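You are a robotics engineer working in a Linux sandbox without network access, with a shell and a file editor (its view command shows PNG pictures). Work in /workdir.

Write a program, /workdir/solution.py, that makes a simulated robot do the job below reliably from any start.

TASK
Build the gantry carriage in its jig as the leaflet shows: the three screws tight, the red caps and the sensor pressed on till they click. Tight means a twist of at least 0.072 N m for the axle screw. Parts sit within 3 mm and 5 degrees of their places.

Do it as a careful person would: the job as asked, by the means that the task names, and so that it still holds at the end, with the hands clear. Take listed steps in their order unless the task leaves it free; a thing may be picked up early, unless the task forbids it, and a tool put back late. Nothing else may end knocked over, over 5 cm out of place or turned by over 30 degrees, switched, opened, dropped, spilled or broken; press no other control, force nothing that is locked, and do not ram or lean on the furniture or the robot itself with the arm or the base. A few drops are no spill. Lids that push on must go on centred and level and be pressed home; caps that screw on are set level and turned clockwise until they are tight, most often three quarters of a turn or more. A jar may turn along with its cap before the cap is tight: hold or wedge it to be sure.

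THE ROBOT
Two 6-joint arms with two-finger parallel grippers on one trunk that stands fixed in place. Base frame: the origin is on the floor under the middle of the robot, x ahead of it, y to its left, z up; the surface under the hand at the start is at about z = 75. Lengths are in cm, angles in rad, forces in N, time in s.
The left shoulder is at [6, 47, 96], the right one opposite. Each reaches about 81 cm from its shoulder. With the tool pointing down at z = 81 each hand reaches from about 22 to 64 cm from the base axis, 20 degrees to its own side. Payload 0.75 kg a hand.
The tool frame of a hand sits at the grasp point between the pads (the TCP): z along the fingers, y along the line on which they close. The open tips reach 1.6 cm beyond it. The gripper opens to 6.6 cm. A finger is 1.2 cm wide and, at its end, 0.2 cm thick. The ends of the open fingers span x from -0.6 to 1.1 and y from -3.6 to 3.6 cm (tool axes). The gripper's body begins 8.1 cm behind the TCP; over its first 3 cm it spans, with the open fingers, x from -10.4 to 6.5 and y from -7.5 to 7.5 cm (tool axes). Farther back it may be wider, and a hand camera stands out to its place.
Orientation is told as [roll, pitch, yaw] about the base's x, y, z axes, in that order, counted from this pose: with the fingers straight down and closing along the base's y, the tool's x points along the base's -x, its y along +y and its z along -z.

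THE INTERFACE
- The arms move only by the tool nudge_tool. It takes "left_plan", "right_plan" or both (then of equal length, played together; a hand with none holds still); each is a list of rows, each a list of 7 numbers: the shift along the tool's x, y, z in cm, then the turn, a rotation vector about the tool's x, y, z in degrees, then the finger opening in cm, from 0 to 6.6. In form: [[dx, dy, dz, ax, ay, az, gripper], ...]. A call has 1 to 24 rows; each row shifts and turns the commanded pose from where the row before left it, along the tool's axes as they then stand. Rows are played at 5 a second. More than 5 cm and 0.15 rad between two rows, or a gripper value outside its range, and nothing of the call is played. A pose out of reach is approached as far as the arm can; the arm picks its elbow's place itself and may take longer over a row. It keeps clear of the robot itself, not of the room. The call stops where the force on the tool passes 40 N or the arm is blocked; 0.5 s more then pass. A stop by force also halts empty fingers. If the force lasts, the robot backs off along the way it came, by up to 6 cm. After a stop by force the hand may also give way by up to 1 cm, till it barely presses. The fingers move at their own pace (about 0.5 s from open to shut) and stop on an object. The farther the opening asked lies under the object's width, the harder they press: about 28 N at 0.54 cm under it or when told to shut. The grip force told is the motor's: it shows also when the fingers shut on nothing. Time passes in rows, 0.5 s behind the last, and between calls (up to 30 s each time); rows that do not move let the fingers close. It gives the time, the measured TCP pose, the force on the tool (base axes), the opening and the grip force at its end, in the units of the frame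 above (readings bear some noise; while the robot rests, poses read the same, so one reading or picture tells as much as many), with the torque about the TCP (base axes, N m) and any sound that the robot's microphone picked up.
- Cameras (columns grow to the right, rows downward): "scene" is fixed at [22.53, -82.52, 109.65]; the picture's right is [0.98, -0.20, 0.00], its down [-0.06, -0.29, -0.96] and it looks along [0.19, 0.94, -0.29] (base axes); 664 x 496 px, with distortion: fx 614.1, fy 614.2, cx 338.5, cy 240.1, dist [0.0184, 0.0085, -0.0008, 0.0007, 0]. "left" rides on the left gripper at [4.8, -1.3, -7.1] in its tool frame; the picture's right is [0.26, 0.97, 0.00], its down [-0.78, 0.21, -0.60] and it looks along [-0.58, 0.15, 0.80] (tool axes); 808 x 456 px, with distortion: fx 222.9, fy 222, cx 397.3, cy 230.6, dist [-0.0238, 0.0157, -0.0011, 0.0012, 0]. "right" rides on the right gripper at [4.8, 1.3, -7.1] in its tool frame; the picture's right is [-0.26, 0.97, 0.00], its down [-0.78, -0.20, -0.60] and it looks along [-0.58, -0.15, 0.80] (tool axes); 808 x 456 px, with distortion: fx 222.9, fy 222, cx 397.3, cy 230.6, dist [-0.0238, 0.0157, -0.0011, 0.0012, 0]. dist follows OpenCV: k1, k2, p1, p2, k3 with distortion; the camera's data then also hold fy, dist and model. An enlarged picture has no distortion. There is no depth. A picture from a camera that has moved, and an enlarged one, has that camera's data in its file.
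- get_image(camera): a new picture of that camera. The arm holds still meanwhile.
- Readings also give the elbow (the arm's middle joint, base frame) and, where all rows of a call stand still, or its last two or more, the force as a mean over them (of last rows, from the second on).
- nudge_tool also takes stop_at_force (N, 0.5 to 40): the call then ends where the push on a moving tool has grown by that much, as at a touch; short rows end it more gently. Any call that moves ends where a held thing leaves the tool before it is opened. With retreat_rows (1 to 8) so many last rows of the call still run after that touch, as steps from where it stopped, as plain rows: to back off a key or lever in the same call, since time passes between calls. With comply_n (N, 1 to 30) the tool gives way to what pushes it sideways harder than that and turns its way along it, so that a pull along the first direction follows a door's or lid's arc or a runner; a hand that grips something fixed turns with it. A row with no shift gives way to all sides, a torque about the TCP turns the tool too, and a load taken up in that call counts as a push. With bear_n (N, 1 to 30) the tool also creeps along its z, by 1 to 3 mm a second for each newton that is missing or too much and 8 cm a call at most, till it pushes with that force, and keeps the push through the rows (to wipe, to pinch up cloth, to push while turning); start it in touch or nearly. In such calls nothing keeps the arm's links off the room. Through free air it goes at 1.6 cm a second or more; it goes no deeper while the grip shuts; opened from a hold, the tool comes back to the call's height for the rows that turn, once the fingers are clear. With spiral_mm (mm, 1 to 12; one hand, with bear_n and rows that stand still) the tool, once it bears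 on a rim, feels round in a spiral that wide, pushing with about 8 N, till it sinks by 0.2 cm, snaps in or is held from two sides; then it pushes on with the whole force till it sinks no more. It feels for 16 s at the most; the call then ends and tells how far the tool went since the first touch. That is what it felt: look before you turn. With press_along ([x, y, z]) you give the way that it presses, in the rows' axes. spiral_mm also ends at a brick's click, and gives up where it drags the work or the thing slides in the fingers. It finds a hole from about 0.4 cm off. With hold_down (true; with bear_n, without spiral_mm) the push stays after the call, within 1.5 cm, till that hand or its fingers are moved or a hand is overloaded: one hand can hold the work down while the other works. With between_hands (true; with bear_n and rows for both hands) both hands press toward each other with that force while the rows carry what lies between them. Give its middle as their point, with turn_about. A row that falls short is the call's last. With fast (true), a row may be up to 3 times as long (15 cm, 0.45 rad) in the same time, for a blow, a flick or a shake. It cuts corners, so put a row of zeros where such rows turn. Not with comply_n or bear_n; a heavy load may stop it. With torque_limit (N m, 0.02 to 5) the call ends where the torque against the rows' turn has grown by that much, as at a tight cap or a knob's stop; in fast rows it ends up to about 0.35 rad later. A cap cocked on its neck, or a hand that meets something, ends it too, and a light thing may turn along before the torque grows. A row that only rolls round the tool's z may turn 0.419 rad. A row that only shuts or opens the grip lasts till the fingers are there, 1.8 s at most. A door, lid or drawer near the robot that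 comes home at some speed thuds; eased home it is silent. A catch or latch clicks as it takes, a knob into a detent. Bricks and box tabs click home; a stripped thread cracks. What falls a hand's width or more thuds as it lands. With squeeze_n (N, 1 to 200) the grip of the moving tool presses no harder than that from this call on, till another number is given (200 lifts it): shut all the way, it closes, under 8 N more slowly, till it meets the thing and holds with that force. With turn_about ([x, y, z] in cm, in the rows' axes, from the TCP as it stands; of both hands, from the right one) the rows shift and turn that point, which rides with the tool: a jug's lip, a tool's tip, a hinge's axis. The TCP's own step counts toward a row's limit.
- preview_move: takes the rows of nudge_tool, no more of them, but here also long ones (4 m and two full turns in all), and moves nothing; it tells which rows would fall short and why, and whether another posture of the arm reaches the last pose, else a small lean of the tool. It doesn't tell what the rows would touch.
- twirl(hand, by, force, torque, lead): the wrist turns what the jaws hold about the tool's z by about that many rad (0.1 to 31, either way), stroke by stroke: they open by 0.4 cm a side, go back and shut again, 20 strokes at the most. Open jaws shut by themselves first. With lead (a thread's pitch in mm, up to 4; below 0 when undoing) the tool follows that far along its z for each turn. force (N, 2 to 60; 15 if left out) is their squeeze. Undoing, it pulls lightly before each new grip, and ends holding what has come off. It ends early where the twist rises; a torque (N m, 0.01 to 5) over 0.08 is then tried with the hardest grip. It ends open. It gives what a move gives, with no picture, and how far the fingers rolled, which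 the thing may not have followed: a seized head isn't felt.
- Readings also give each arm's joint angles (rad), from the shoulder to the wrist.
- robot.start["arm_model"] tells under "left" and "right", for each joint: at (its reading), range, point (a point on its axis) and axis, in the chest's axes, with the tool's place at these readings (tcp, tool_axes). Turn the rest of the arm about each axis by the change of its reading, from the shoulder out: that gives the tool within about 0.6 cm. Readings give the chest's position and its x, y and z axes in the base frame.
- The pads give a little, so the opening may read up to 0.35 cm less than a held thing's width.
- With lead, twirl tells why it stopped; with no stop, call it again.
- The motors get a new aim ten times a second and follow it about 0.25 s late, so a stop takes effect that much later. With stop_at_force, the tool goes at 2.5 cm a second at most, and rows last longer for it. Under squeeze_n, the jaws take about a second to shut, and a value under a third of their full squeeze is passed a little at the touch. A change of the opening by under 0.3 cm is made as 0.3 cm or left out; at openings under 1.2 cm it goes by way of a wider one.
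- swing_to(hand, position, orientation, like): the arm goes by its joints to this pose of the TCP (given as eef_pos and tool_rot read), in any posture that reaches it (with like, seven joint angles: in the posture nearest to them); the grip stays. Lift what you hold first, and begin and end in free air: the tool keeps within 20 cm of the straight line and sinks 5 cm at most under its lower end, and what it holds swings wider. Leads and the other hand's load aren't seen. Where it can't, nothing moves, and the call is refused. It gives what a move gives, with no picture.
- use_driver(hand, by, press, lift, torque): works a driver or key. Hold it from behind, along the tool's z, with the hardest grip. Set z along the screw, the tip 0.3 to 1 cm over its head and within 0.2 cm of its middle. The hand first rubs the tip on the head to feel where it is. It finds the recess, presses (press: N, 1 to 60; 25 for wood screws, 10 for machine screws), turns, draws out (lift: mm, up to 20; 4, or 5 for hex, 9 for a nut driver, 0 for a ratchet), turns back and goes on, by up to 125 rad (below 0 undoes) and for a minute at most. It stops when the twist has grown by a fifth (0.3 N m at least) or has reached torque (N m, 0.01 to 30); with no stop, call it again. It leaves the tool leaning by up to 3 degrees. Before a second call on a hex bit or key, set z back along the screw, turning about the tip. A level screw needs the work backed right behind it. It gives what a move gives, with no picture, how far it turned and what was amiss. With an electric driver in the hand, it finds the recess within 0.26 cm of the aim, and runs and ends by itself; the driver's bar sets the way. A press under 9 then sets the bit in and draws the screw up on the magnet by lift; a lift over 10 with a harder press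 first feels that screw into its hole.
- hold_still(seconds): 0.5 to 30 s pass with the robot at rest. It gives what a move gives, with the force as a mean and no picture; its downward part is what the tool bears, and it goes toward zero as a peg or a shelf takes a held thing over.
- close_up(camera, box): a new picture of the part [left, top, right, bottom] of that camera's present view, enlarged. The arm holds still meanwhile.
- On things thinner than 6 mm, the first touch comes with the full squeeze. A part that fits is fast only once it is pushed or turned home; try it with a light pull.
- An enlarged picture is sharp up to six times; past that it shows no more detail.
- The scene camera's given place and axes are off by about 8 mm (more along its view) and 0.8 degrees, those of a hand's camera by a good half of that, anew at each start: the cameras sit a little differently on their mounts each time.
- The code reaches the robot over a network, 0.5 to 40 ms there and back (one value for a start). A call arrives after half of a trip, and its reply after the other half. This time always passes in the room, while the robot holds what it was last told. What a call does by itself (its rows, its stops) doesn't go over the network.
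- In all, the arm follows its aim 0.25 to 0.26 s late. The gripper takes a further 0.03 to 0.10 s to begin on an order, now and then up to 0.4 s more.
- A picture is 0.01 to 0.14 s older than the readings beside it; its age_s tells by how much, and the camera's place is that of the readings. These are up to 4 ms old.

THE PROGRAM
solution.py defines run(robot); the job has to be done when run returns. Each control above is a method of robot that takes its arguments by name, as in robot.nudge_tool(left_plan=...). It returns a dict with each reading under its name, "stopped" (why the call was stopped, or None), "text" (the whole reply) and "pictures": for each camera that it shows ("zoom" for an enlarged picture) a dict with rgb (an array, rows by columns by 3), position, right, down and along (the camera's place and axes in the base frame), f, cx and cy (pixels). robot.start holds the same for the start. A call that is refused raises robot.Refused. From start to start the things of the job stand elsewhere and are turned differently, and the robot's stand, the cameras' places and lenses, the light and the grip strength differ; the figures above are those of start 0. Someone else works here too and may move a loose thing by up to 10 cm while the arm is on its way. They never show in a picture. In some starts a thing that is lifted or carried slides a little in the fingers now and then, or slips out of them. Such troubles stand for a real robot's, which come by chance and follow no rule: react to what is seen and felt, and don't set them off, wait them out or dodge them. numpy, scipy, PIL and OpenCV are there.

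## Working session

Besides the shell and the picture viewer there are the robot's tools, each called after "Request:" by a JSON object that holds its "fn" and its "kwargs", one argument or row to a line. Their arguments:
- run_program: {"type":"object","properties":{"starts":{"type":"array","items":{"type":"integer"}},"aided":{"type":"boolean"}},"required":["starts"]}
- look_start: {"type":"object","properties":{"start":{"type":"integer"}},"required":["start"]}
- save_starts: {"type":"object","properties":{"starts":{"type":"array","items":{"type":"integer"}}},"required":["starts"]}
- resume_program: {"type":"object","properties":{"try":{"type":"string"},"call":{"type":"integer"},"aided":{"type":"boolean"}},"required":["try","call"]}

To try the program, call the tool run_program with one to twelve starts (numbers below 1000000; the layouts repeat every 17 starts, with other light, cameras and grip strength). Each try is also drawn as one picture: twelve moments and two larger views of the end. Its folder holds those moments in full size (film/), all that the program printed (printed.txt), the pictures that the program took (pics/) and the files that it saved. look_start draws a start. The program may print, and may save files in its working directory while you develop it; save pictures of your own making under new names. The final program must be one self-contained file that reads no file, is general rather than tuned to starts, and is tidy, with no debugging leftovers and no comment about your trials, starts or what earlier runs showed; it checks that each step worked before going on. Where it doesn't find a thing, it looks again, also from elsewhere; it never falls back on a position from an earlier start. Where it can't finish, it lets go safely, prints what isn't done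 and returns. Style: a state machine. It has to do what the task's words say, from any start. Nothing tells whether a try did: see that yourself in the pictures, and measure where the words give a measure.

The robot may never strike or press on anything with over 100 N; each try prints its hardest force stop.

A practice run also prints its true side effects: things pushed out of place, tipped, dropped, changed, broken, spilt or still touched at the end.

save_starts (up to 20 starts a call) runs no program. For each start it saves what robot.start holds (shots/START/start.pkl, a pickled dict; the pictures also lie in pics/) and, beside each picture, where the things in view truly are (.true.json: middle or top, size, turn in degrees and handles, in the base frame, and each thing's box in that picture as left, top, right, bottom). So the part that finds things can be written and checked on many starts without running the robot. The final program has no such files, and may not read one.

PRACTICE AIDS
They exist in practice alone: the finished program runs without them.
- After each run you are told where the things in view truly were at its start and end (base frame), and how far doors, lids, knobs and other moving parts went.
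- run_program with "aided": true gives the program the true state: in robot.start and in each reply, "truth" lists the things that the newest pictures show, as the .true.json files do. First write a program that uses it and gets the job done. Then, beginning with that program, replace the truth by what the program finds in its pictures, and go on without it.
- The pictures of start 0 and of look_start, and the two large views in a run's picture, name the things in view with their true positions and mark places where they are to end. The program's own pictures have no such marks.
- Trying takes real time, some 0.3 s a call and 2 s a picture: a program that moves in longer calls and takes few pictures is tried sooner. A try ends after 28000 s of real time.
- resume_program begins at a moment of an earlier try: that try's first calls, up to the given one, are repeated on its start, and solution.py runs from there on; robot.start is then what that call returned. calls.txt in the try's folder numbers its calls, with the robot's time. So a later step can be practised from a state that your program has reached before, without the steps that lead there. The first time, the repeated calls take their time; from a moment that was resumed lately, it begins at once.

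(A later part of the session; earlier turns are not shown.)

```bash
cd /workdir/dev; cat src/90_assembly.py
```

```text
# ---------------------------------------------------------------------------------- state machine

class State(Enum):
    PREPARE = auto()
    NEXT_STEP = auto()
    SEARCH = auto()
    CLEAR = auto()
    PLAN = auto()
    SIGHT_POSTS = auto()
    APPROACH = auto()
    DRAG = auto()
    PICK = auto()
    SET_DOWN = auto()
    FIT = auto()
    PRESS = auto()
    INSPECT = auto()
    LAY_PLATE = auto()
    INSPECT_PLATE = auto()
    SHIFT_PLATE = auto()
    TAKE_STANCE = auto()
    RUN_DOWN = auto()
    TIGHTEN = auto()
    STEP_DONE = auto()
    RECOVER = auto()
    FINISH = auto()
    DONE = auto()


class Assembly:
    """Each state has a method of its name, which does its work, checks it and returns the next state."""
    # How often a state may be entered for one step of the leaflet before the job is given up.
    PATIENCE = {State.PREPARE: 3, State.SEARCH: 4, State.PLAN: 40, State.PRESS: 4, State.SHIFT_PLATE: 6,
                State.RUN_DOWN: 12, State.RECOVER: 20}

    def __init__(self, robot):
        self.robot = robot
        self.hands = [Hand(robot, 'left'), Hand(robot, 'right')]
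        self.steps = list(leaflet())
        self.state, self.visits = State.PREPARE, Counter()
        self.step, self.hand = self.steps[0], self.hands[0]
        self.bench = self.move = self.part = self.wrench = None
        self.posts = self.plate = None  # the poses of the jig and the plate as the working hand last saw them
        self.in_hand = None  # the held part's pose in the tool frame
        self.gap = None  # how far the present screw is from its seat
        self.searches = 0

    def advance(self):
        self.visits[self.state] += 1
        if self.visits[self.state] > self.PATIENCE.get(self.state, np.inf):
            self.state = State.FINISH
        try:
            self.state = getattr(self, self.state.name.lower())()
        except (Trouble, self.robot.Refused, ValueError, cv2.error) as trouble:
            isinstance(trouble, (ValueError, cv2.error)) and print(__import__('traceback').format_exc()[-700:])  # DEV
            print(f'{self.step.name}: {trouble}')
            self.state = State.DONE if self.state is State.FINISH else State.RECOVER

    # .................................................................................... moving

    @property
    def support(self):
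        """The shape and pose of what the present step's part goes onto."""
        if self.step.on_plate:
            return PLATE_SHAPE, next(part.pose for part in self.bench.parts if part.kind is PLATE and part.fitted)
        return JIG, self.bench.jig

    def travel(self, hand, posture):
        """Takes a hand to a posture, with the other one out of its way."""
        for other in self.hands:
            if other is not hand and abs(other.posture - parked(other)).max() > 0.1:
                self.go(other, parked(other))
        self.go(hand, posture)

    def go(self, hand, posture):
        held = self.part if self.in_hand is not None and hand is self.hand else None
        surface = gripper_cloud(hand, max(hand.grip, hand.opening))
        if held:
            points = held.kind.shape.points
            surface = np.vstack([surface, cloud(apply(self.in_hand, points[::1 + len(points) // 60]), 0.3, 0.3)])
        relief = Relief(self.bench, held)
        if not np.isfinite(posture).all() or relief.room(hand, posture[None], surface) < -1.0:
            raise Trouble(f'the {hand.name} hand cannot get there')
        way, stride = relief.route(hand, posture, surface)
        print('      way', origin(hand.arm.pose(way)).round().tolist(), stride)  # DEV
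        hand.follow(way, stride=stride)
        hand.rest()

    def holds_part(self):
        return self.in_hand is not None and self.move.grasp.holds(self.hand.opening)

    def grip_part(self, pose):
        """Shuts the fingers on the part, which lies at this pose."""
        hand, grasp = self.hand, self.move.grasp
        hand.set_fingers(0.0)
        print('    gripped', hand.opening, 10 * hand.miss(pose @ grasp.pose, TIP)[3:])  # DEV
        if not grasp.holds(hand.opening):
            raise Trouble(f'the {self.part.kind.name} was not gripped')
        in_hand = invert(hand.pose) @ pose
        self.in_hand = shift([0, -apply(in_hand, apply(grasp.pose, TIP))[1], 0]) @ in_hand

    def let_go(self):
        self.part.pose = self.hand.pose @ self.in_hand
        self.hand.set_fingers(self.move.grasp.width + GAP)
        self.in_hand = None

    def graze(self):
        """Lowers the fingertips onto the mat beside a low part. Where they touch tells how far off the part is."""
        hand, move = self.hand, self.move
        sight = self.part.middle - origin(hand.pose @ hand.mount())
        tool = move.source @ move.grasp.pose
        tool = lifted(tool, apply(move.source, self.part.kind.shape.points)[:, 2].min()
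                      - apply(tool, fingers(hand.grip, 0.3).points)[:, 2].min())
        hand.settle(lifted(tool, 0.5), across=0.12, height=0.2, tries=3)
        felt = hand.sink(tool, TIP, 0.6)
        print('    felt %.2f' % felt, 10 * hand.miss(tool, TIP)[3:])  # DEV
        slide = shift(sight * np.clip(felt, -0.6, 0.4) / sight[2])
        move.source, tool = slide @ move.source, slide @ tool
        hand.settle(lifted(tool, 0.2), across=0.1, height=0.15, tries=4, push=0)
        hand.step_towards(lifted(tool, -0.05), push=1)

    # ................................................................................... looking

    def sight(self, picture, shape, pose):
        """Where the jig or the plate, which is thought to be at this pose, shows in a picture."""
        if self.in_hand is not None:
            self.part.pose = self.hand.pose @ self.in_hand
        options = dict(sigma=spread(0.5, 0.6), screens=self.bench.screens(picture, shape), reach=6)
        match = picture.match(shape, pose, slide=12, **options)
        if match.score < 0.8:
            guesses = [match.pose, *shift(np.vstack([circle(0.35, 0, corners=6), circle(0.7, 0, corners=8)])) @ pose]
            match = picture.best_match(shape, guesses, **options)
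        print('    support %.2f' % match.score, 10 * origin(invert(pose) @ match.pose), np.degrees(to_twist(invert(pose) @ match.pose)[:3]))  # DEV
        if match.score < 0.6:
            raise Trouble('the carriage cannot be made out')
        return match.pose

    def sight_support(self):
        return self.sight(self.hand.look(), *self.support)

    def look_over_posts(self):
        """A picture from just above where the plate is laid."""
        self.travel(self.hand, self.hand.arm.solve(lifted(self.move.target @ self.move.grasp.pose, HOVER)))
        return self.hand.look()

    def sight_part(self):
        """Looks closely at the part to be moved; tells whether it lies as the move assumes."""
        bench, move, part, kind = self.bench, self.move, self.part, self.part.kind
        picture = self.hand.zoom(part.middle + lathe([(kind.radius + 0.8, z) for z in (-0.8, 0.8)]))
        match = bench.locate(picture, kind, [move.source], 1.0, part)
        print('    located %.2f' % match.score, 10 * (origin(match.pose) - origin(move.source)))  # DEV
        if len(kind.tips) > 1 and match.score < 0.9:
            place = np.r_[apply(match.pose, kind.middle)[:2], bench.level]
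            other = bench.locate(picture, kind, kind.guesses(place, 0), 0.5, part)
            if (other.score > max(match.score + 0.04, kind.least_score)
                    and angle_between(other.pose[:3, 2], match.pose[:3, 2]) > deg(20)):
                print('    lies otherwise %.2f %.2f' % (other.score, match.score))  # DEV
                part.pose = kind.settled(other.pose, bench.level)
                return False
        if match.score < kind.least_score - 0.07:
            bench.parts.remove(part)
            bench.scan(self.hand)
            return False
        turned = norm(to_twist(match.pose @ invert(move.source))[:3])
        move.source, part.pose = match.pose, kind.settled(match.pose, bench.level)
        return turned < deg(12)

    def sight_held(self, fresh=False):
        """Measures how the part sits between the fingers. An earlier measure stands unless the part has slid."""
        hand, kind = self.hand, self.part.kind
        if not self.holds_part():
            raise Trouble(f'the {kind.name} has slipped out of the fingers')
        picture = hand.zoom(apply(hand.pose @ self.in_hand, kind.middle + 1.6 * (kind.shape.points - kind.middle)))
        pivot, scale = picture.tool @ shift(apply(self.in_hand @ self.move.grasp.pose, TIP)), picture.focal[0] / 10
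        options = dict(screens=picture.screens(0.08), pivot=pivot, reach=int(0.07 * scale) + 3)
        crosswise = np.cross(self.in_hand[:3, 2], [0, 1, 0])
        sways, slips, sigma = (0,), np.zeros((1, 3)), spread((1, 6, 1), (0.2, 0.04, 0.08))
        if kind is SCREW:
            sways, slips, sigma = (0, -10, 10), np.outer((0, -0.1, 0.1), (1, 0, 0)), spread(6, (0.2, 0.04, 0.08))
        elif kind is PLATE:
            slips, sigma = np.outer((0, -0.5, 0.5, 1.0), UP), spread((1, 6, 1), (0.4, 0.04, 0.4))
        guesses = [pivot @ from_twist(np.r_[deg(sway * crosswise + [0, pitch, 0]), slip]) @ invert(pivot)
                   @ picture.tool @ self.in_hand for pitch in (0, -10, 10) for sway in sways for slip in slips]
        match = max(picture.best_match(kind.close_shape, guesses, sigma, **options),
                    picture.best_match(kind.close_shape, guesses[::len(sways)], sigma, slide=int(0.35 * scale), **options),
                    key=lambda match: match.score)
        print('    held %.2f' % match.score, 10 * (origin(invert(picture.tool) @ match.pose) - origin(self.in_hand)), np.degrees(to_twist(invert(picture.tool) @ match.pose @ invert(self.in_hand))[:3]))  # DEV
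        if not fresh and kind is not PLATE:
            unmoved = picture.match(kind.close_shape, guesses[0], spread(0.1, 0.005), **options)
            print('    unmoved %.2f' % unmoved.score)  # DEV
            if unmoved.score > max(match.score - 0.12, 0.45):
                return
        if match.score < (0.7 if kind is PLATE else 0.5):
            raise Trouble(f'the {kind.name} does not sit between the fingers')
        self.in_hand = invert(picture.tool) @ match.pose

    def sight_head(self):
        """How far the screw has still to go down, or None if it does not show."""
        start = self.plate @ self.step.place
        picture = self.hand.zoom(apply(start, lathe([(1.0, 0.3), (1.0, 1.8)])))
        match = picture.best_match(SCREW_SHAPE, lifted(start, -np.linspace(0, SCREW_TRAVEL, 4)), spread(1, (0.08, 0.08, 0.2)),
                                   screens=picture.screens() + [(PLATE_SHAPE, self.plate, 0)], reach=8, slide=10)
        print('    head %.2f' % match.score, origin(invert(start) @ match.pose))  # DEV
        return SCREW_TRAVEL + origin(invert(start) @ match.pose)[2] if match.score > 0.6 else None

    # .................................................................................... states

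    def prepare(self):
        self.bench = None
        bench = Bench(calibrate(self.hands).jig)
        survey(self.hands, bench)
        self.bench = bench
        print('parts', [len(self.bench.loose(kind)) for kind in KINDS])  # DEV
        return State.NEXT_STEP

    def next_step(self):
        if not self.steps:
            return State.FINISH
        self.step, self.move = self.steps[0], None
        return State.CLEAR if self.step.kind is None else State.PLAN if self.step.gap is None else State.TAKE_STANCE

    def search(self):
        """Surveys the bench again, each time from other places."""
        for hand in self.hands:
            self.go(hand, parked(hand))
        self.searches += 1
        if self.visits[State.SEARCH] == 3:
            self.bench.parts = [part for part in self.bench.parts if part.fitted]
        survey(self.hands, self.bench, 4 * np.array([np.cos(2.4 * self.searches), np.sin(2.4 * self.searches)]))
        print('parts', [len(self.bench.loose(kind)) for kind in KINDS])  # DEV
        return State.NEXT_STEP

    def begin(self, move):
        self.move, self.hand, self.part = move, move.hand, move.part
        self.hand.grip = move.grasp.width + GAP
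        print('    move', self.hand.name, move.part.kind.name, move.purpose.name, 'rough' * move.grasp.rough, '%.1f' % move.cost, origin(move.source), origin(move.target), 'tilts', [round(np.degrees(angle_between((p @ move.grasp.pose)[:3, 2], -UP))) for p in (move.source, move.target)])  # DEV
        return State.SIGHT_POSTS if move.purpose is Purpose.FIT and move.part.kind is PLATE else State.APPROACH

    def clear(self):
        """Sees that all parts are there, and takes those from their places that would be hard to pick in their turn."""
        placings = [step for step in self.steps if step.kind and step.gap is None]
        wanted = Counter(step.kind for step in placings)
        if self.visits[State.SEARCH] < 2 and any(len(self.bench.loose(kind)) < wanted[kind] for kind in KINDS):
            return State.SEARCH
        built = [(step.kind.shape, lifted(self.bench.jig, POST_TOP * step.on_plate) @ step.place) for step in placings]
        for kind in KINDS if self.visits[State.CLEAR] < 16 else ():
            last = max(k for k, step in enumerate(placings) if step.kind is kind)
            for part in self.bench.loose(kind)[:wanted[kind]]:
                if picking_costs(self.hands, Relief(self.bench, part, built[:last]), part, kind).min() > AWKWARD:
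                    move = plan_freeing(self.hands, Relief(self.bench, part), part)
                    if np.isfinite(move.cost):
                        return self.begin(move)
        return State.STEP_DONE

    def plan(self):
        """Chooses among the surest parts: one that can be fitted at once, else by way of other places."""
        seat = self.support[1] @ self.step.place
        wanted = sum(step.kind is self.step.kind and step.gap is None for step in self.steps)
        choices = [(self.hands, Relief(self.bench, part), part) for part in self.bench.loose(self.step.kind)[:wanted]]
        for planner, limit in ((partial(plan_move, seat=seat, lead_in=self.step.lead_in, relays=False), RELAY_COST + 2),
                               (partial(plan_move, seat=seat, lead_in=self.step.lead_in, relays=True), np.inf),
                               (plan_freeing, np.inf)):
            moves = [move for choice in choices if (move := planner(*choice)).cost < limit]
            if moves:
                return self.begin(min(moves, key=lambda move: move.cost))
        print('    no move for', [part.middle for part in self.bench.loose(self.step.kind)])  # DEV
        return State.SEARCH

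    def sight_posts(self):
        """Sees where the jig is from the posture in which the plate will be laid, for the plate will hide it."""
        self.posts = self.sight(self.look_over_posts(), JIG, self.bench.jig)
        return State.APPROACH

    def approach(self):
        hand, move = self.hand, self.move
        self.travel(hand, hand.arm.solve(lifted(move.source @ move.grasp.pose, HOVER)))
        planned = self.part.middle
        self.bench.scan(hand)
        move.source = shift(self.part.middle - planned) @ move.source
        if self.part not in self.bench.parts or not self.sight_part():
            return State.NEXT_STEP
        hand.settle(lifted(move.source @ move.grasp.pose, 1.3), across=0.2, height=0.3)
        if self.part.kind is SCREW:
            hand.rest()
            if not self.sight_part():
                return State.NEXT_STEP
        return State.DRAG if move.purpose is Purpose.DRAG else State.PICK

    def drag(self):
        """Drags the part over the mat with the shut fingertips, and looks where it has got to."""
        hand, move = self.hand, self.move
        tool, way = move.source @ move.grasp.pose, origin(move.target - move.source) * (1, 1, 0)
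        hand.settle(lifted(tool, 0.4), across=0.12, height=0.2, tries=3)
        felt = hand.sink(tool, TIP, 0.8)
        print('    felt %.2f' % felt, 10 * hand.miss(tool, TIP)[3:])  # DEV
        hand.follow(hand.arm.solve(shift(np.linspace(way / 20, way, 20)) @ lifted(tool, felt)), push=3 if self.part.kind is WHEEL else 1)
        print('    dragged', 10 * hand.miss(shift(way) @ tool, TIP)[3:], hand.force)  # DEV
        hand.rise(HOVER)
        self.part.pose = move.target
        self.go(hand, parked(hand))
        self.bench.parts.remove(self.part)
        survey([hand], self.bench, near=self.part.middle)
        return State.NEXT_STEP

    def pick(self):
        hand, move = self.hand, self.move
        if self.part.kind is SCREW or move.grasp.rough:
            self.graze()
        else:
            hand.step_towards(lifted(move.source @ move.grasp.pose, 0.5))
            hand.settle(move.source @ move.grasp.pose, across=0.1, height=0.1, tries=4, push=0)
        self.grip_part(move.source)
        hand.rise(HOVER)
        hand.rest()
        if not move.grasp.rough:
            self.sight_held(fresh=True)
        elif not self.holds_part():
            raise Trouble(f'the {self.part.kind.name} has slipped out of the fingers')
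        return State.SET_DOWN if move.purpose is Purpose.RELAY else State.LAY_PLATE if self.part.kind is PLATE else State.FIT

    def put_down(self, tool):
        """Lowers the held part onto the bench, where the tool has about this pose, and lets go."""
        self.hand.sink(tool, TIP, 0.8)
        self.hand.rest()
        self.let_go()
        self.part.pose = self.part.kind.settled(self.part.pose, self.bench.level)
        self.hand.rise(HOVER)

    def set_down(self):
        hand, tool = self.hand, self.move.target @ self.move.grasp.pose
        self.travel(hand, hand.arm.solve(lifted(tool, HOVER)))
        hand.step_towards(lifted(tool, 1.5 if self.part.kind is PLATE else 0.9), push=0)
        self.put_down(tool)
        return State.NEXT_STEP

    def feel_in(self, tool):
        """Lowers the held part onto its post or into its hole until the tool is at this pose; tells whether it went."""
        hand, point, lead_in = self.hand, origin(self.in_hand), self.step.lead_in
        hand.settle(lifted(tool, lead_in + 0.25), point, across=0.12, height=0.12, tries=3)
        for depth in (0.45, 1.0):
            if depth < lead_in and hand.wobble_towards(lifted(tool, lead_in - depth), point, 0.1) > depth / 2:
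                return False
        if self.part.kind.clicks:
            hand.wobble_towards(tool, point, 0.05)
            return True
        return any(hand.wobble_towards(lifted(tool, -0.2), point, radius) < 0.45 for radius in (0.05, 0.12, 0.2))

    def fit(self):
        hand, kind, lead_in = self.hand, self.part.kind, self.step.lead_in
        place = invert(self.support[1]) @ self.move.target
        self.travel(hand, hand.arm.solve(lifted(self.move.target @ invert(self.in_hand), lead_in + 1.5)))
        hand.heard_click = False
        for attempt in range(12):
            self.sight_held()
            aside = 0.05 * np.sqrt(max(attempt - 2, 0)) * np.array([np.cos(2.4 * attempt), np.sin(2.4 * attempt), 0])
            tool = shift(aside) @ self.sight_support() @ place @ invert(self.in_hand)
            if self.feel_in(tool):
                print('    attempts', attempt + 1, 'stays above', -10 * hand.miss(tool, origin(self.in_hand))[5])  # DEV
                if kind.clicks:
                    hand.push_home((7, 11, 15))
                self.let_go()
                self.part.pose, self.part.fitted = self.move.target, True
                hand.rise(lead_in + 1.5)
                return State.PRESS if kind.clicks and not hand.heard_click else State.INSPECT
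            hand.rise(hand.miss(tool, origin(self.in_hand))[5] + lead_in + 0.8)
            hand.rest()
        raise Trouble(f'the {kind.name} does not go on')

    def press(self):
        """Presses the part home from above, harder and harder until it clicks."""
        kind = self.part.kind
        hand, opening, grasp = pressing_grasp(self.hands, Relief(self.bench, self.part), kind, self.part.pose)
        self.hand, hand.grip, hand.heard_click = hand, opening, False
        place = invert(self.support[1]) @ self.part.pose @ grasp
        self.travel(hand, hand.arm.solve(lifted(self.part.pose @ grasp, self.step.lead_in + 1.5)))
        tool = self.sight_support() @ place
        hand.settle(lifted(tool, self.step.lead_in + 0.2), across=0.08, height=0.15)
        hand.step_towards(lifted(tool, self.step.lead_in / 2), push=0)
        hand.step_towards(tool, push=2)
        hand.push_home((10, 15, 20, 24, 28) if kind.clicks else (4, 8))
        hand.rise(self.step.lead_in + 1.5)
        hand.grip = 3.5
        return State.INSPECT

    def inspect(self):
        """Sees that the part sits in its place."""
        hand, kind = self.hand, self.part.kind
        hand.rest()
        if kind is SCREW:
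            return State.STEP_DONE
        seat = self.sight_support() @ self.step.place
        picture = hand.zoom(apply(seat, kind.middle + 1.5 * (kind.shape.points - kind.middle)))
        match = picture.best_match(kind.shape, lifted(seat, np.array([0, 0.5])), spread((1, 1, 5), (0.1, 0.1, 0.5)),
                                   screens=picture.screens(), reach=14)
        print('    inspected %.2f' % match.score, 10 * origin(invert(seat) @ match.pose), np.degrees(to_twist(invert(seat) @ match.pose)[:3]), hand.heard_click)  # DEV
        if kind.clicks and hand.heard_click:
            return State.STEP_DONE
        if match.score < 0.4:
            self.bench.parts.remove(self.part)
            raise Trouble(f'the {kind.name} is not in its place')
        flush = origin(invert(seat) @ match.pose)[2] < (0.2 if kind.clicks else 0.4)
        return State.STEP_DONE if flush and self.visits[State.PRESS] >= 2 * kind.clicks else State.PRESS

    def lay_plate(self):
        hand, seat = self.hand, self.posts @ self.step.place
        self.travel(hand, hand.arm.solve(lifted(seat @ invert(self.in_hand), 1.5)))
        self.sight_held()
        tool, point = seat @ invert(self.in_hand), origin(self.in_hand)
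        hand.settle(lifted(tool, 0.3), point, across=0.05, height=0.15, tries=6)
        hand.step_towards(lifted(tool, -0.05), point, push=1)
        hand.settle(tool, point, across=0.04, height=0.2, tries=4, push=1)
        print('    laid', 10 * hand.miss(tool, point)[3:], np.degrees(hand.miss(tool, point)[:3]))  # DEV
        if abs(hand.miss(tool, point)[5]) > 0.4:
            raise Trouble('the plate does not come to lie on the posts')
        self.let_go()
        self.part.pose, self.part.fitted = self.move.target, True
        hand.rise(HOVER)
        return State.INSPECT_PLATE

    def inspect_plate(self):
        """Sees that the holes of the plate lie over the posts."""
        seat, holes = self.posts @ self.step.place, np.c_[POSTS, np.zeros(3)]
        self.plate = self.sight(self.look_over_posts(), PLATE_SHAPE, seat)
        offset = from_twist(to_twist(invert(seat) @ self.plate) * [0, 0, 1, 1, 1, 0])
        self.part.pose = self.bench.jig @ self.step.place @ offset
        worst = norm(apply(offset, holes) - holes, axis=1).max()
        print('    worst hole %.2f' % worst)  # DEV
        return State.SHIFT_PLATE if worst > 0.09 + 0.025 * self.visits[State.SHIFT_PLATE] else State.STEP_DONE

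    def shift_plate(self):
        """Takes the plate up once more, to lay it better."""
        hand, tool = self.hand, self.plate @ self.move.grasp.pose
        hand.settle(lifted(tool, 1.3), across=0.15, height=0.3, tries=3)
        hand.settle(tool, across=0.08, height=0.15, push=0)
        self.grip_part(self.plate)
        self.part.fitted = False
        hand.rise(1.0)
        return State.LAY_PLATE

    def take_stance(self):
        hole = origin(self.step.place) + PLATE_TOP * UP
        self.part = min((part for part in self.bench.parts if part.fitted and part.kind is SCREW),
                        key=lambda part: norm(part.middle - apply(self.support[1], hole)))
        self.wrench = Wrench(self.hands, Relief(self.bench, self.part), apply(self.support[1], hole))
        hand = self.hand = self.wrench.hand
        print('    stance', hand.name, len(self.wrench.attitudes), np.degrees(angle_between(self.wrench.attitudes[0, :3, 2], -UP)))  # DEV
        hand.grip = 2.6
        for share in (0.5, 0.25, 0.75):
            self.travel(hand, hand.arm.solve(self.wrench.overlook(3.0, share)))
            self.plate = self.sight_support()
            self.gap = self.sight_head()
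            if self.gap is not None:
                self.wrench.hole = apply(self.plate, hole)
                hand.grip = Wrench.OPENING
                hand.settle(self.wrench.overlook(1.3, share), Wrench.AXIS, across=0.15, height=0.2, tries=3)
                return State.RUN_DOWN
        self.bench.parts.remove(self.part)
        self.steps.insert(0, replace(self.step, name=f'{self.step.name}, which is to be put in again', gap=None))
        raise Trouble('the screw is not in its hole')

    def run_down(self):
        """Turns the screw in as far as the step asks, and sees that it sinks."""
        idle, lowest = 0.0, self.gap
        while idle < 4:
            angle, seated = self.wrench.pinch_stroke(max(self.gap, 0))
            self.gap -= THREAD_PITCH * angle / 2 / np.pi
            seen = self.sight_head()
            self.gap = self.gap if seen is None else (self.gap + seen) / 2
            if self.step.gap > 0 and self.gap < self.step.gap + 0.03:
                return State.STEP_DONE
            if seated or (self.gap < 0.08 and idle > 1):
                return State.TIGHTEN
            idle += max(angle / 2 / np.pi, 0.4)
            if self.gap < lowest - THREAD_PITCH / 2:
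                idle, lowest = 0.0, self.gap
        raise Trouble('the screw does not go in')

    def tighten(self):
        """Gives the screw its last twist, until two strokes have found it tight."""
        tight = 0
        for _ in range(6):
            twist = self.wrench.bearing_stroke()
            if twist is None:
                continue
            if twist < TIGHT / 2 and not tight:
                return State.RUN_DOWN
            tight += twist > 1.15 * TIGHT
            if tight == 2:
                return State.STEP_DONE
        raise Trouble('the screw does not get tight')

    def step_done(self):
        if self.step.gap is not None:
            self.hand.rise(2.0)
        self.steps.pop(0)
        self.visits.clear()
        return State.NEXT_STEP

    def recover(self):
        """Frees the hand after trouble, so that the step can be taken up again."""
        hand, move, bench = self.hand, self.move, self.bench
        if bench is None:
            return State.PREPARE
        if move:
            move.part.failed_grasps.append(move.source @ move.grasp.pose)
            move.part.credit *= 0.8
        if self.holds_part():
            hand.rise(1.0)
            move.target = move.source
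            return State.SET_DOWN
        if move and move.part in bench.loose() and (self.in_hand is not None or len(move.part.failed_grasps) > 4):
            bench.parts.remove(move.part)
        self.in_hand = None
        hand.set_fingers(min(max(hand.grip, hand.opening + GAP), Hand.OPEN))
        hand.anchor()
        hand.rise(HOVER)
        hand.rest()
        bench.scan(hand)
        if move and move.part.fitted and move.part in bench.parts:
            return State.INSPECT_PLATE if move.part.kind is PLATE else State.INSPECT
        return State.NEXT_STEP

    def finish(self):
        """Sets down what is still held and takes the hands away."""
        hand = self.hand
        if self.in_hand is not None:
            tool = self.move.source @ self.move.grasp.pose
            with suppress(Trouble):
                self.travel(hand, hand.arm.solve(lifted(tool, 1.5)))
            self.put_down(lifted(hand.pose, hand.miss(tool, TIP)[5]))
        if hand.opening < 1.2:
            hand.set_fingers(1.6)
        for hand in self.hands if self.bench else ():
            with suppress(Trouble):
                hand.rise(HOVER)
                self.go(hand, parked(hand))
        return State.DONE


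def run(robot):
    assembly = Assembly(robot)
    while assembly.state is not State.DONE:
        assembly.advance()
    print('Not done: ' + '; '.join(step.name for step in assembly.steps) if assembly.steps else 'The carriage is built.')
```

```bash
cd /workdir/dev; cat src/10_geometry.py src/20_shapes.py src/25_kinds.py
```

```text
"""Builds the gantry carriage in its jig, step by step as the leaflet shows.

The hands first survey the bench and calibrate themselves on the jig. Every part then goes through
one state machine: find it, plan a grasp, pick it, fit it and inspect the result. Parts that lie
the wrong way up or out of the fitting hand's reach are set down once more on the way.
Lengths are in cm, angles in rad, forces in N. A pose is a 4 x 4 matrix.
"""
import itertools
from collections import Counter
from contextlib import suppress
from dataclasses import dataclass, field, replace
from enum import Enum, auto
from functools import cached_property, partial

import cv2
import numpy as np
from scipy import ndimage
from scipy.optimize import least_squares, minimize
from scipy.spatial import ConvexHull
from scipy.spatial.transform import Rotation

deg = np.radians
norm = np.linalg.norm
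UP = np.array([0.0, 0.0, 1.0])
BENCH_TOP = 75.0


class Trouble(Exception):
    """A step did not work out; the state machine decides what to try next."""


# ------------------------------------------------------------------------------------------ poses

def turn(axis, angle):
    """Pose that turns about coordinate axis 0, 1 or 2; an array of angles gives an array of poses."""
    angle = np.asarray(angle, float)
    pose = np.tile(np.eye(4), angle.shape + (1, 1))
    i, j = (axis + 1) % 3, (axis + 2) % 3
    pose[..., i, i] = pose[..., j, j] = np.cos(angle)
    pose[..., j, i] = np.sin(angle)
    pose[..., i, j] = -np.sin(angle)
    return pose


def shift(offset):
    offset = np.asarray(offset, float)
    pose = np.tile(np.eye(4), offset.shape[:-1] + (1, 1))
    pose[..., :3, 3] = offset
    return pose


def origin(pose):
    return pose[..., :3, 3]


def moved_to(pose, point):
    return shift(point - origin(pose)) @ pose


def lifted(pose, height):
    return shift(np.multiply.outer(height, UP)) @ pose


def invert(pose):
    return np.linalg.inv(pose)


def apply(pose, points):
    """Points carried by a pose; with an array of poses, a row of points for each."""
    points = np.asarray(points, float)
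    carried = points @ np.swapaxes(pose[..., :3, :3], -1, -2)
    return carried + (origin(pose) if points.ndim == 1 else origin(pose)[..., None, :])


def from_twist(twist):
    """Pose from a rotation vector followed by a shift."""
    pose = shift(twist[3:])
    pose[:3, :3] = Rotation.from_rotvec(twist[:3]).as_matrix()
    return pose


def to_twist(pose):
    return np.concatenate([Rotation.from_matrix(pose[..., :3, :3]).as_rotvec(), origin(pose)], -1)


def heading(vector):
    return np.arctan2(vector[..., 1], vector[..., 0])


def angle_between(a, b):
    return np.arctan2(norm(np.cross(a, b), axis=-1), (a * b).sum(-1))


def spread(angles, lengths):
    """Standard deviations of a twist: three angles in degrees and three lengths."""
    return np.r_[deg(np.broadcast_to(angles, 3)), np.broadcast_to(lengths, 3)]


def pointing(yaw, pitch=0.0, roll=0.0):
    """Tool attitude: fingers down, swung forward by pitch about the closing line, turned by yaw."""
    return turn(2, yaw) @ turn(0, roll) @ turn(1, np.pi - np.asarray(pitch))


# ------------------------------------------------------------------------------------- kinematics

class Linkage:
    """The six joints of one arm. The side is +1 for the left arm and -1 for the right."""
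    UPPER, CRANK, FORE, HAND = np.hypot(30.0, 6.0), np.arctan2(6.0, 30.0), 30.0, 19.97
    LOWEST, HIGHEST = np.array([[-1.2, -1.5, 0.45, -2.88, 0.17, -2.88], [1.6, 1.195, 2.75, 2.88, 2.08, 2.88]])
    EASY_RANGE = np.array([[-1.0, -1.4, 1.12, -0.8, 0.63, -2.73], [1.4, 1.06, 2.25, 0.8, 1.78, 2.73]])

    def __init__(self, side):
        self.sign = -side
        self.shoulder = np.array([6.0, 47.0 * side, 96.0])

    def frames(self, q):
        """The frame behind each joint, then that of the tool."""
        q = np.moveaxis(np.asarray(q), -1, 0)
        waist = shift(self.shoulder) @ turn(2, self.sign * q[0])
        upper = waist @ turn(1, q[1])
        fore = upper @ shift([6.0, 0.0, 30.0]) @ turn(1, q[2])
        wrist = fore @ shift(self.FORE * UP) @ turn(2, self.sign * q[3])
        bent = wrist @ turn(1, q[4])
        rolled = bent @ turn(2, self.sign * q[5])
        return waist, upper, fore, wrist, bent, rolled, rolled @ shift(self.HAND * UP)

    def pose(self, q):
        return self.frames(q)[-1]

    def steps(self, postures):
        """The twists from each posture's tool pose to the next, in the tool's axes."""
        poses = self.pose(postures)
        return to_twist(invert(poses[:-1]) @ poses[1:])

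    def jacobian(self, q, point):
        """How the joints turn the tool (rows 0 to 2) and move a point riding on it (rows 3 to 5)."""
        frames = self.frames(q)[:6]
        axes = np.array([f[:3, k] * (self.sign if k == 2 else 1) for f, k in zip(frames, (2, 1, 1, 2, 1, 2))])
        return np.vstack([axes.T, np.cross(axes, point - origin(np.array(frames))).T])

    def solve(self, pose):
        """Joint angles for a pose, or NaN where the arm is too short."""
        wrist = origin(pose) - self.HAND * pose[..., :3, 2] - self.shoulder
        cosine = ((wrist ** 2).sum(-1) - self.UPPER ** 2 - self.FORE ** 2) / (2 * self.UPPER * self.FORE)
        bend = np.arccos(np.where(abs(cosine) < 1, cosine, np.nan))
        lean = (np.arctan2(norm(wrist[..., :2], axis=-1), wrist[..., 2])
                - np.arctan2(self.FORE * np.sin(bend), self.UPPER + self.FORE * np.cos(bend)))
        rest = turn(1, -lean - bend) @ turn(2, -heading(wrist)) @ pose
        return np.stack([self.sign * heading(wrist), lean - self.CRANK, bend + self.CRANK,
                         self.sign * heading(rest[..., :3, 2]), np.arccos(np.clip(rest[..., 2, 2], -1, 1)),
                         self.sign * np.arctan2(rest[..., 2, 1], -rest[..., 2, 0])], -1)

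    def raised(self, q, height):
        """The posture with the tool so much higher, leaning outward where the arm would be too short."""
        pose = self.pose(q)
        outward = turn(2, heading(origin(pose) - self.shoulder))
        leans = outward @ turn(1, -deg(np.arange(40))) @ invert(outward)
        postures = self.solve(moved_to(leans @ pose, origin(pose) + height * UP))
        return postures[np.argmax(postures[:, 2] > min(q[2], self.LOWEST[2]) - 0.01)]

    def strain(self, q):
        """How awkward a posture is: small when easy, infinite when out of range."""
        with np.errstate(invalid='ignore'):
            inside = ((self.LOWEST < q) & (q < self.HIGHEST)).all(-1)
        tight = (q - np.clip(q, *self.EASY_RANGE)) ** 2 @ [25, 100, 10, 1.4, 11, 22]
        return np.where(inside, tight + 0.05 * q[..., 5] ** 2, np.inf)

    def load(self, q):
        """Rough torque of the arm's own weight about each joint, in N m."""
        elbow, wrist, tool = (origin(self.frames(q)[k]) for k in (2, 3, 6))
        torque = np.zeros(6)
        for point, weight, joints in (((self.shoulder + elbow) / 2, 8, 2), ((elbow + wrist) / 2, 8, 3),
                                      (0.6 * wrist + 0.4 * tool, 9, 6)):
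            torque[:joints] -= weight * self.jacobian(q, point)[5, :joints] / 100
        return torque


# ----------------------------------------------------------------------------------------- shapes

# Colour step from the outside to the inside of an edge; 'any' takes a step of whatever colour.
EDGE_COLOURS = dict(purple=(0, -0.9, 0.9), warm=(0.7, 0, -0.7), red=(0.8, -0.8, 0), blue=(0, -0.8, 0.8),
                    light=(0.35, 0.35, 0.35), dark=(-0.35, -0.35, -0.35), any=(0, 0, 0))


def circle(radius, z, centre=(0, 0), corners=32):
    a = np.arange(corners) * 2 * np.pi / corners
    return np.c_[centre[0] + radius * np.cos(a), centre[1] + radius * np.sin(a), np.full(corners, z)]


def oblong(length, width, z, radius=0.0, centre=(0, 0)):
    arc = np.linspace(0, np.pi / 2, 5 if radius else 1)
    corners = [np.c_[sx * (length / 2 - radius) + radius * np.cos(arc + k * np.pi / 2),
                     sy * (width / 2 - radius) + radius * np.sin(arc + k * np.pi / 2)]
               for k, (sx, sy) in enumerate(((1, 1), (-1, 1), (-1, -1), (1, -1)))]
    return np.c_[np.vstack(corners) + centre, np.full(4 * len(arc), z)]


def lathe(profile, centre=(0, 0), corners=32):
    return np.vstack([circle(radius, z, centre, corners) for radius, z in profile])


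def slab(length, width, bottom, top, radius=0.0, bevel=0.0, centre=(0, 0)):
    levels = ((bevel, bottom), (0, bottom + bevel), (0, top - bevel), (bevel, top))
    return np.unique(np.vstack([oblong(length - 2 * inset, width - 2 * inset, z, max(radius - inset, 0), centre)
                                for inset, z in levels]), axis=0)


def rounded_bar(width, bottom, top, radius):
    return np.vstack([oblong(*2 * [width - 2 * radius * (1 - np.cos(a))], z, max(radius * np.cos(a), 1e-3))
                      for a in np.linspace(0, np.pi / 2, 4)
                      for z in (bottom + radius * (1 - np.sin(a)), top - radius * (1 - np.sin(a)))])


class Shape:
    """Convex solids and flat outlines on them, each with the colour step that shows at its edges.

    A bore is a prism along z, given by its corners, that can be seen through. The solids of a plain shape do not
    stand out against each other. Blur tells how far an edge may show beside its place.
    """

    def __init__(self, solids, outlines=(), bore=None, plain=False, blur=0.01):
        self.bore, self.plain, self.blur = bore, plain, blur
        self.solids = [points for points, _ in solids]
        self.points = np.vstack(self.solids)
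        self.planes, edges = [], []
        for points, colour in solids:
            hull = ConvexHull(points)
            self.planes.append(np.unique(hull.equations.round(5), axis=0))
            normals = hull.equations[:, :3]
            for face, k in itertools.product(range(len(normals) if colour else 0), range(3)):
                other = hull.neighbors[face, k]
                if other > face and normals[face] @ normals[other] < 0.99999:
                    ends = points[np.delete(hull.simplices[face], k)]
                    edges.append([*ends, normals[face], normals[other], normals[face] + normals[other],
                                  EDGE_COLOURS[colour]])
        for points, colour in outlines:
            following = np.roll(points, -1, 0)
            normal = np.cross(points, following).sum(0)
            normal /= norm(normal)
            edges += [[a, b, normal, np.zeros(3), np.cross(b - a, normal), EDGE_COLOURS[colour]]
                      for a, b in zip(points, following)]
        edges = np.array(edges, float).reshape(-1, 6, 3).transpose(1, 0, 2)
        self.start, self.end, self.face, self.other_face, self.outward, self.colour = edges

    def hides(self, eye, points, margin=-0.015):
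        """Which of the points lie behind one of the solids, grown by the margin."""
        hidden = np.zeros(len(points), bool)
        for planes in self.planes:
            slope = (points - eye) @ planes[:, :3].T
            crossing = (margin - planes[:, :3] @ eye - planes[:, 3]) / np.where(abs(slope) < 1e-9, 1e-9, slope)
            enter, leave = np.where(slope < 0, crossing, 0).max(1), np.where(slope >= 0, crossing, 9).min(1)
            hidden |= (enter < leave) & (enter < 1 - 0.12 / norm(points - eye, axis=1))
        if self.bore is not None:
            mouth = points + (eye - points) * ((self.bore[0, 2] - points[:, 2]) / (eye[2] - points[:, 2]))[:, None]
            sides = ConvexHull(self.bore[:, :2]).equations
            hidden &= (np.stack([mouth, points])[..., :2] @ sides[:, :2].T + sides[:, 2]).max((0, 2)) > 0.002
        return hidden

    def visible_edges(self, eye, gap):
        """Edge points an angle apart as seen from the eye, with their direction, outward side and colour."""
        sight = eye - (self.start + self.end) / 2
        distance = norm(sight, axis=1)
        grazing = 0.12 * distance * ~self.other_face.any(1)
        shown = np.flatnonzero(((self.face * sight).sum(1) > grazing) != ((self.other_face * sight).sum(1) > 0))
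        along = self.end - self.start
        lengths = (norm(np.cross(along, sight), axis=1) / distance ** 2)[shown]
        marks = np.arange(gap / 2, lengths.sum(), gap)
        k = np.searchsorted(np.cumsum(lengths), marks)
        edge = shown[k]
        points = self.end[edge] - ((np.cumsum(lengths)[k] - marks) / lengths[k])[:, None] * along[edge]
        keep = ~self.hides(eye, points)
        if self.plain:
            keep &= ~(self.other_face[edge].any(1) & self.hides(eye, 2 * (points + 0.1 * self.outward[edge]) - eye))
        return points[keep], along[edge][keep], self.outward[edge][keep], self.colour[edge][keep]


def tube(shape, bore, corners=32, outlines=()):
    """A hollow part as it shows against any background, with both rims of its bore, which tell its tilt."""
    rims = [circle(bore, z, corners=corners) for z in (0.08, shape.points[:, 2].max() - 0.08)]
    return Shape([(solid, 'any') for solid in shape.solids], [(rim, 'any') for rim in rims] + list(outlines), rims[1])


# The jig's frame lies on the bench under its middle, with x towards the pair of posts.
POSTS = ((3.6, 4.2), (3.6, -4.2), (-3.6, 0.0))
BASE_TOP, POST_TOP = 1.35, 4.5
PINS, STUD = ((-2.0, 3.8), (-2.0, -3.8)), (3.8, 0.0)
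PLATE_TOP, PIN_FOOT, PIN_TOP, STUD_TOP = 0.6, 0.8, 3.1, 1.3

JIG = Shape([(slab(14.4, 16.4, 0, 0.57, 0.6, 0.04), 'dark'), (slab(11, 13, 0.57, BASE_TOP, 0.75, 0.05), None)]
            + [(slab(*size, 0.57, 1.2, 0, 0.1, (sx * x, sy * y)), 'warm')
               for size, x, y in (((0.8, 2.0), 5.93, 4.7), ((2.0, 0.8), 3.7, 6.93)) for sx in (1, -1) for sy in (1, -1)]
            + [(lathe([(0.5, BASE_TOP), (0.5, POST_TOP - 0.1), (0.4, POST_TOP)], post), 'any') for post in POSTS],
            [(oblong(11, 13, BASE_TOP, 0.75), 'purple'), (oblong(1.1, 4.4, BASE_TOP + 0.01, 0, (0.6, 0)), 'light')])

ROUND_SPACER_SHAPE = Shape([(lathe([(0.74, 0), (0.8, 0.06), (0.8, 0.94), (0.74, 1)]), None)],
                           [(circle(0.8, 0.945), 'light'), (circle(0.52, 0.92), 'dark')])
HEX_SPACER_SHAPE = Shape([(lathe([(0.92, 0), (0.98, 0.05), (0.98, 0.95), (0.92, 1)], corners=6), None)],
                         [(circle(0.98, 0.955, corners=6), 'warm'), (circle(0.52, 0.92, corners=6), 'dark')])
BEARING = [(circle(1.15, 1.1), 'dark'), (circle(0.73, 1.1), 'light')]
WHEEL_SHAPE = Shape([(lathe([(1.61, 0), (1.95, 0.3), (1.95, 0.8), (1.61, 1.1)]), 'light')], BEARING)
PLATE_SHAPE = Shape([(slab(10.4, 12.4, 0, PLATE_TOP, 0.7, 0.04), None),
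               (slab(2.4, 3.6, 0.5, 2.6, 0.25, 0.1, (0.2, 0)), 'dark'), (slab(0.7, 1.3, 0.55, STUD_TOP, 0, 0.08, STUD), 'warm')]
              + [(lathe(profile, pin), 'any') for pin in PINS for profile in (
                  [(0.4, PIN_FOOT), (0.4, PIN_TOP - 0.12), (0.28, PIN_TOP)], [(0.6, PLATE_TOP), (0.6, PIN_FOOT)])],
              [(oblong(10.3, 12.3, PLATE_TOP, 0.65), 'light')] + [(circle(0.35, PLATE_TOP, post), 'any') for post in POSTS])
SHANK, HEAD = [(0.18, 0), (0.25, 0.1), (0.25, 1.2)], [(0.455, 1.2), (0.455, 1.41), (0.435, 1.53), (0.365, 1.6)]
SCREW_SHAPE = Shape([(lathe(profile, corners=16), 'any') for profile in (SHANK, HEAD)],
                    [(circle(radius, 1.6, corners=16), 'any') for radius in (0.275, 0.365)])
SCREW_RINGS = lathe(SHANK + HEAD + [(0.275, 1.601), (0.01, 1.601)], corners=16).reshape(-1, 16, 3)
SCREW_FACETS = np.stack([SCREW_RINGS[:-1], np.roll(SCREW_RINGS[:-1], -1, 1), np.roll(SCREW_RINGS[1:], -1, 1),
                         SCREW_RINGS[1:]], 2).reshape(-1, 4, 3)
IDLER_SHAPE = Shape([(lathe([(1.2, 0), (1.2, 0.1), (1.05, 0.2)]), 'blue'), (lathe([(1.05, 0.2), (1.05, 1.2)]), None),
               (lathe([(1.05, 1.2), (1.2, 1.3), (1.2, 1.4)]), 'blue')], [(circle(0.5, 1.4), 'dark')])
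CAP_SHAPE = Shape([(lathe([(0.67, 0), (0.7, 0.03), (0.7, 0.98), (0.58, 1.1)]), 'red')])
SENSOR_SHAPE = Shape([(slab(1.56, 2.76, 0, 0.98, 0, 0.05), 'dark')]
                     + [(slab(1.56, 0.87, 0.93, 2.16, 0, 0.05, (0, y)), 'dark') for y in (0.945, -0.945)],
                     [(circle(0.14, 2.17, (0, y), 12), 'red') for y in (0.945, -0.945)], plain=True, blur=0.06)

# The electric driver's frame lies at its tip. The red end of its bar points along -x.
DRIVER_SHAPE = Shape([(lathe([(0.09, 0), (0.3, 0.78), (0.3, 2.4)]), 'any'), (lathe([(0.34, 2.36), (0.34, 8.8)]), 'any'),
                      (lathe([(0.81, 8.72), (1.46, 9.47), (1.46, 11.4)]), 'dark'),
                      (slab(3.12, 0.8, 9.88, 10.82, 0, 0.04, (-1.56, 0)), 'red'), (rounded_bar(4.25, 11.3, 22.3, 0.62), 'warm')])

# The stand with its two drivers and the screw bar are fitted beside the jig.
STAND_SHAPE = Shape([(solid, None) for solid in (
    slab(6.9, 19, 0, 7), slab(3.7, 3.9, 12, 22.4, centre=(-0.3, 4.25)), slab(6.6, 0.9, 12, 13, centre=(-0.3, 4.25)),
    lathe([(1.3, 10), (1.3, 12)], (-0.1, 4.2), 12), lathe([(1.4, 10), (1.4, 19.3)], (0, -4), 12))])
BAR_SHAPE = Shape([(slab(3.2, 12.5, 0, 1.7), None), (slab(2, 15.6, 0, 0.3), None)])
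JIG_FITTINGS = ((STAND_SHAPE, shift([12.0, -25.0, 0])), (BAR_SHAPE, shift([3.0, -20.5, 0])))

TIP = np.array([0.38, 0.0, 1.65])  # middle between the ends of the fingers, in the tool frame
TIP_HALF_WIDTH = 0.49


def finger_section(depth, opening):
    """Corners of one finger's cross-section, so far behind its end."""
    taper = min(depth, 7.5)
    xs = (TIP[0] - TIP_HALF_WIDTH - 0.36 * taper, TIP[0] + TIP_HALF_WIDTH + 0.2 * taper)
    ys = (opening / 2 + 0.097 * taper, opening / 2 + min(0.16 + 0.447 * depth, 3.0))
    return np.array([(x, y, TIP[2] - depth) for x in xs for y in ys])


def fingers(opening, length=9.5):
    finger = np.vstack([finger_section(min(depth, length), opening) for depth in (0, 6.4, 9.5)])
    return Shape([(finger, 'dark'), (finger * [1, -1, 1], 'dark')])


# ------------------------------------------------------------------------------------------ parts

@dataclass
class Grasp:
    """A pose of the tool in a part's frame, the part's width there and what speaks against it.

    A rough grasp does not hold the part in a known way, and serves only to carry it elsewhere.
    """
    pose: np.ndarray
    width: float
    cost: float
    rough: bool = False

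    def holds(self, opening):
        return (0.3 if self.rough else self.width - 0.45) < opening < self.width + 0.2


def pinches(centre, width, reach, pitches, yaws=(0,), offsets=(0,)):
    """Grasps whose fingertips go so far beyond a point of the part, from several directions (degrees)."""
    return [Grasp(shift(centre) @ pointing(deg(yaw), deg(pitch)) @ shift([offset, 0, reach] - TIP), width, abs(offset))
            for yaw, pitch, offset in itertools.product(yaws, pitches, offsets)]


@dataclass(eq=False)
class Kind:
    """A sort of part. Its frame lies in the middle of its underside, as it sits in the carriage."""
    name: str
    shape: Shape
    colour: str
    folds: int  # how often it looks the same in a turn about its axis
    grasps: list
    tips: tuple = (0,)  # the ways it is found lying, in degrees about its y axis
    rests: tuple = (0,)  # the ways it may be set down; from nearly upright it rights itself
    close_shape: Shape = None  # what shows of it from close by, off the mat
    clicks: bool = False
    least_score: float = 0.62  # how well a picture must match for it to count as found

    def __post_init__(self):
        self.close_shape = self.close_shape or self.shape
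        self.symmetries = turn(2, np.arange(self.folds) * 2 * np.pi / self.folds)
        self.middle = self.shape.points[:, 2].max() / 2 * UP
        self.radius = norm(self.shape.points - self.middle, axis=1).max()

    def lying(self, place, yaw, tip):
        """Its pose with the middle over a place on the bench."""
        pose = turn(1, deg(tip)) @ shift(-self.middle)
        return shift(place - apply(pose, self.shape.points)[:, 2].min() * UP) @ turn(2, yaw) @ pose

    def settled(self, pose, level):
        """How it comes to lie on the bench from about this pose."""
        tip = min(self.tips, key=lambda tip: abs(deg(tip) - angle_between(pose[:3, 2], UP)))
        yaw = heading(pose[:3, 2]) if tip else heading(pose[:3, 1]) - np.pi / 2
        return self.lying(np.r_[apply(pose, self.middle)[:2], level], yaw, tip)

    def guesses(self, place, yaw):
        """The ways it may lie at a place, of which the first has this yaw."""
        turns = {SCREW: 12, SENSOR: 20}.get(self) or {ROUND: 1, 6: 3}.get(self.folds, 8)
        yaws = yaw + np.arange(turns) * 2 * np.pi / turns / (6 if self.folds == 6 else 1)
        return [self.lying(place, yaw, tip) for yaw in yaws for tip in self.tips]


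ROUND = 24
LEANS = range(-45, 46, 5)
ROUND_SPACER = Kind('round spacer', ROUND_SPACER_SHAPE, 'grey', ROUND, pinches((0, 0, 0.62), 1.6, 0.27, LEANS),
                    close_shape=tube(ROUND_SPACER_SHAPE, 0.52))
HEX_SPACER = Kind('hexagon spacer', HEX_SPACER_SHAPE, 'yellow', 6, pinches((0, 0, 0.62), 1.7, 0.27, LEANS),
                  close_shape=tube(HEX_SPACER_SHAPE, 0.52, 6))
WHEEL = Kind('guide wheel', WHEEL_SHAPE, 'grey', ROUND, pinches((0, 0, 0.6), 3.9, 0.32, LEANS),
             close_shape=tube(WHEEL_SHAPE, 0.52, outlines=BEARING))
PLATE = Kind('tool plate', PLATE_SHAPE, 'grey', 1, pinches((0.2, 0, 1.65), 3.6, 0.6, LEANS, (0, 180))
             + pinches((0.2, 0, 1.65), 2.4, 0.6, LEANS, (90, 270)))
SCREW = Kind('axle screw', SCREW_SHAPE, 'grey', ROUND,
             pinches((0, 0, 1.34), 0.9, 0.22, range(-110, 111, 5), offsets=(-0.16, 0, 0.16)), (78, 115), (78,))
IDLER = Kind('belt idler', IDLER_SHAPE, 'blue', ROUND, pinches((0, 0, 0.9), 2.4, 0.4, LEANS),
             close_shape=tube(IDLER_SHAPE, 0.42))
CAP = Kind('idler cap', CAP_SHAPE, 'red', ROUND, pinches((0, 0, 0.7), 1.4, 0.3, LEANS), clicks=True)
SENSOR = Kind('home sensor', SENSOR_SHAPE, 'black', 2, pinches((0, 0, 1.2), 2.8, 0.35, range(-120, 121, 10))
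              + [Grasp(shift([0, y, 1.1]) @ turn(1, deg(side)) @ grasp.pose, 2.2, 0.5) for y in (-0.85, 0.85)
                 for side in (-90, 90) for grasp in pinches((0, 0, 0), 2.2, 0.3, LEANS, (90, 270))], (90, 0), (90, 0, 20),
              clicks=True, least_score=0.45)
# The driver is held from the side with the camera on top, which lets the right hand reach every screw and see the tip.
DRIVER = Kind('electric driver', DRIVER_SHAPE, 'orange', 1,
              [Grasp(shift([0.6, 0, 16.6]) @ pointing(0, np.pi / 2) @ turn(2, np.pi) @ shift(-TIP), 4.25, 0.0)])
KINDS = (ROUND_SPACER, HEX_SPACER, WHEEL, PLATE, SCREW, IDLER, CAP, SENSOR)


@dataclass(eq=False)
class Part:
    kind: Kind
    pose: np.ndarray
    fitted: bool = False
    credit: float = 1.0  # how sure it is that there is such a part
    failed_grasps: list = field(default_factory=list)  # tool poses

    @property
    def middle(self):
        return apply(self.pose, self.kind.middle)
```

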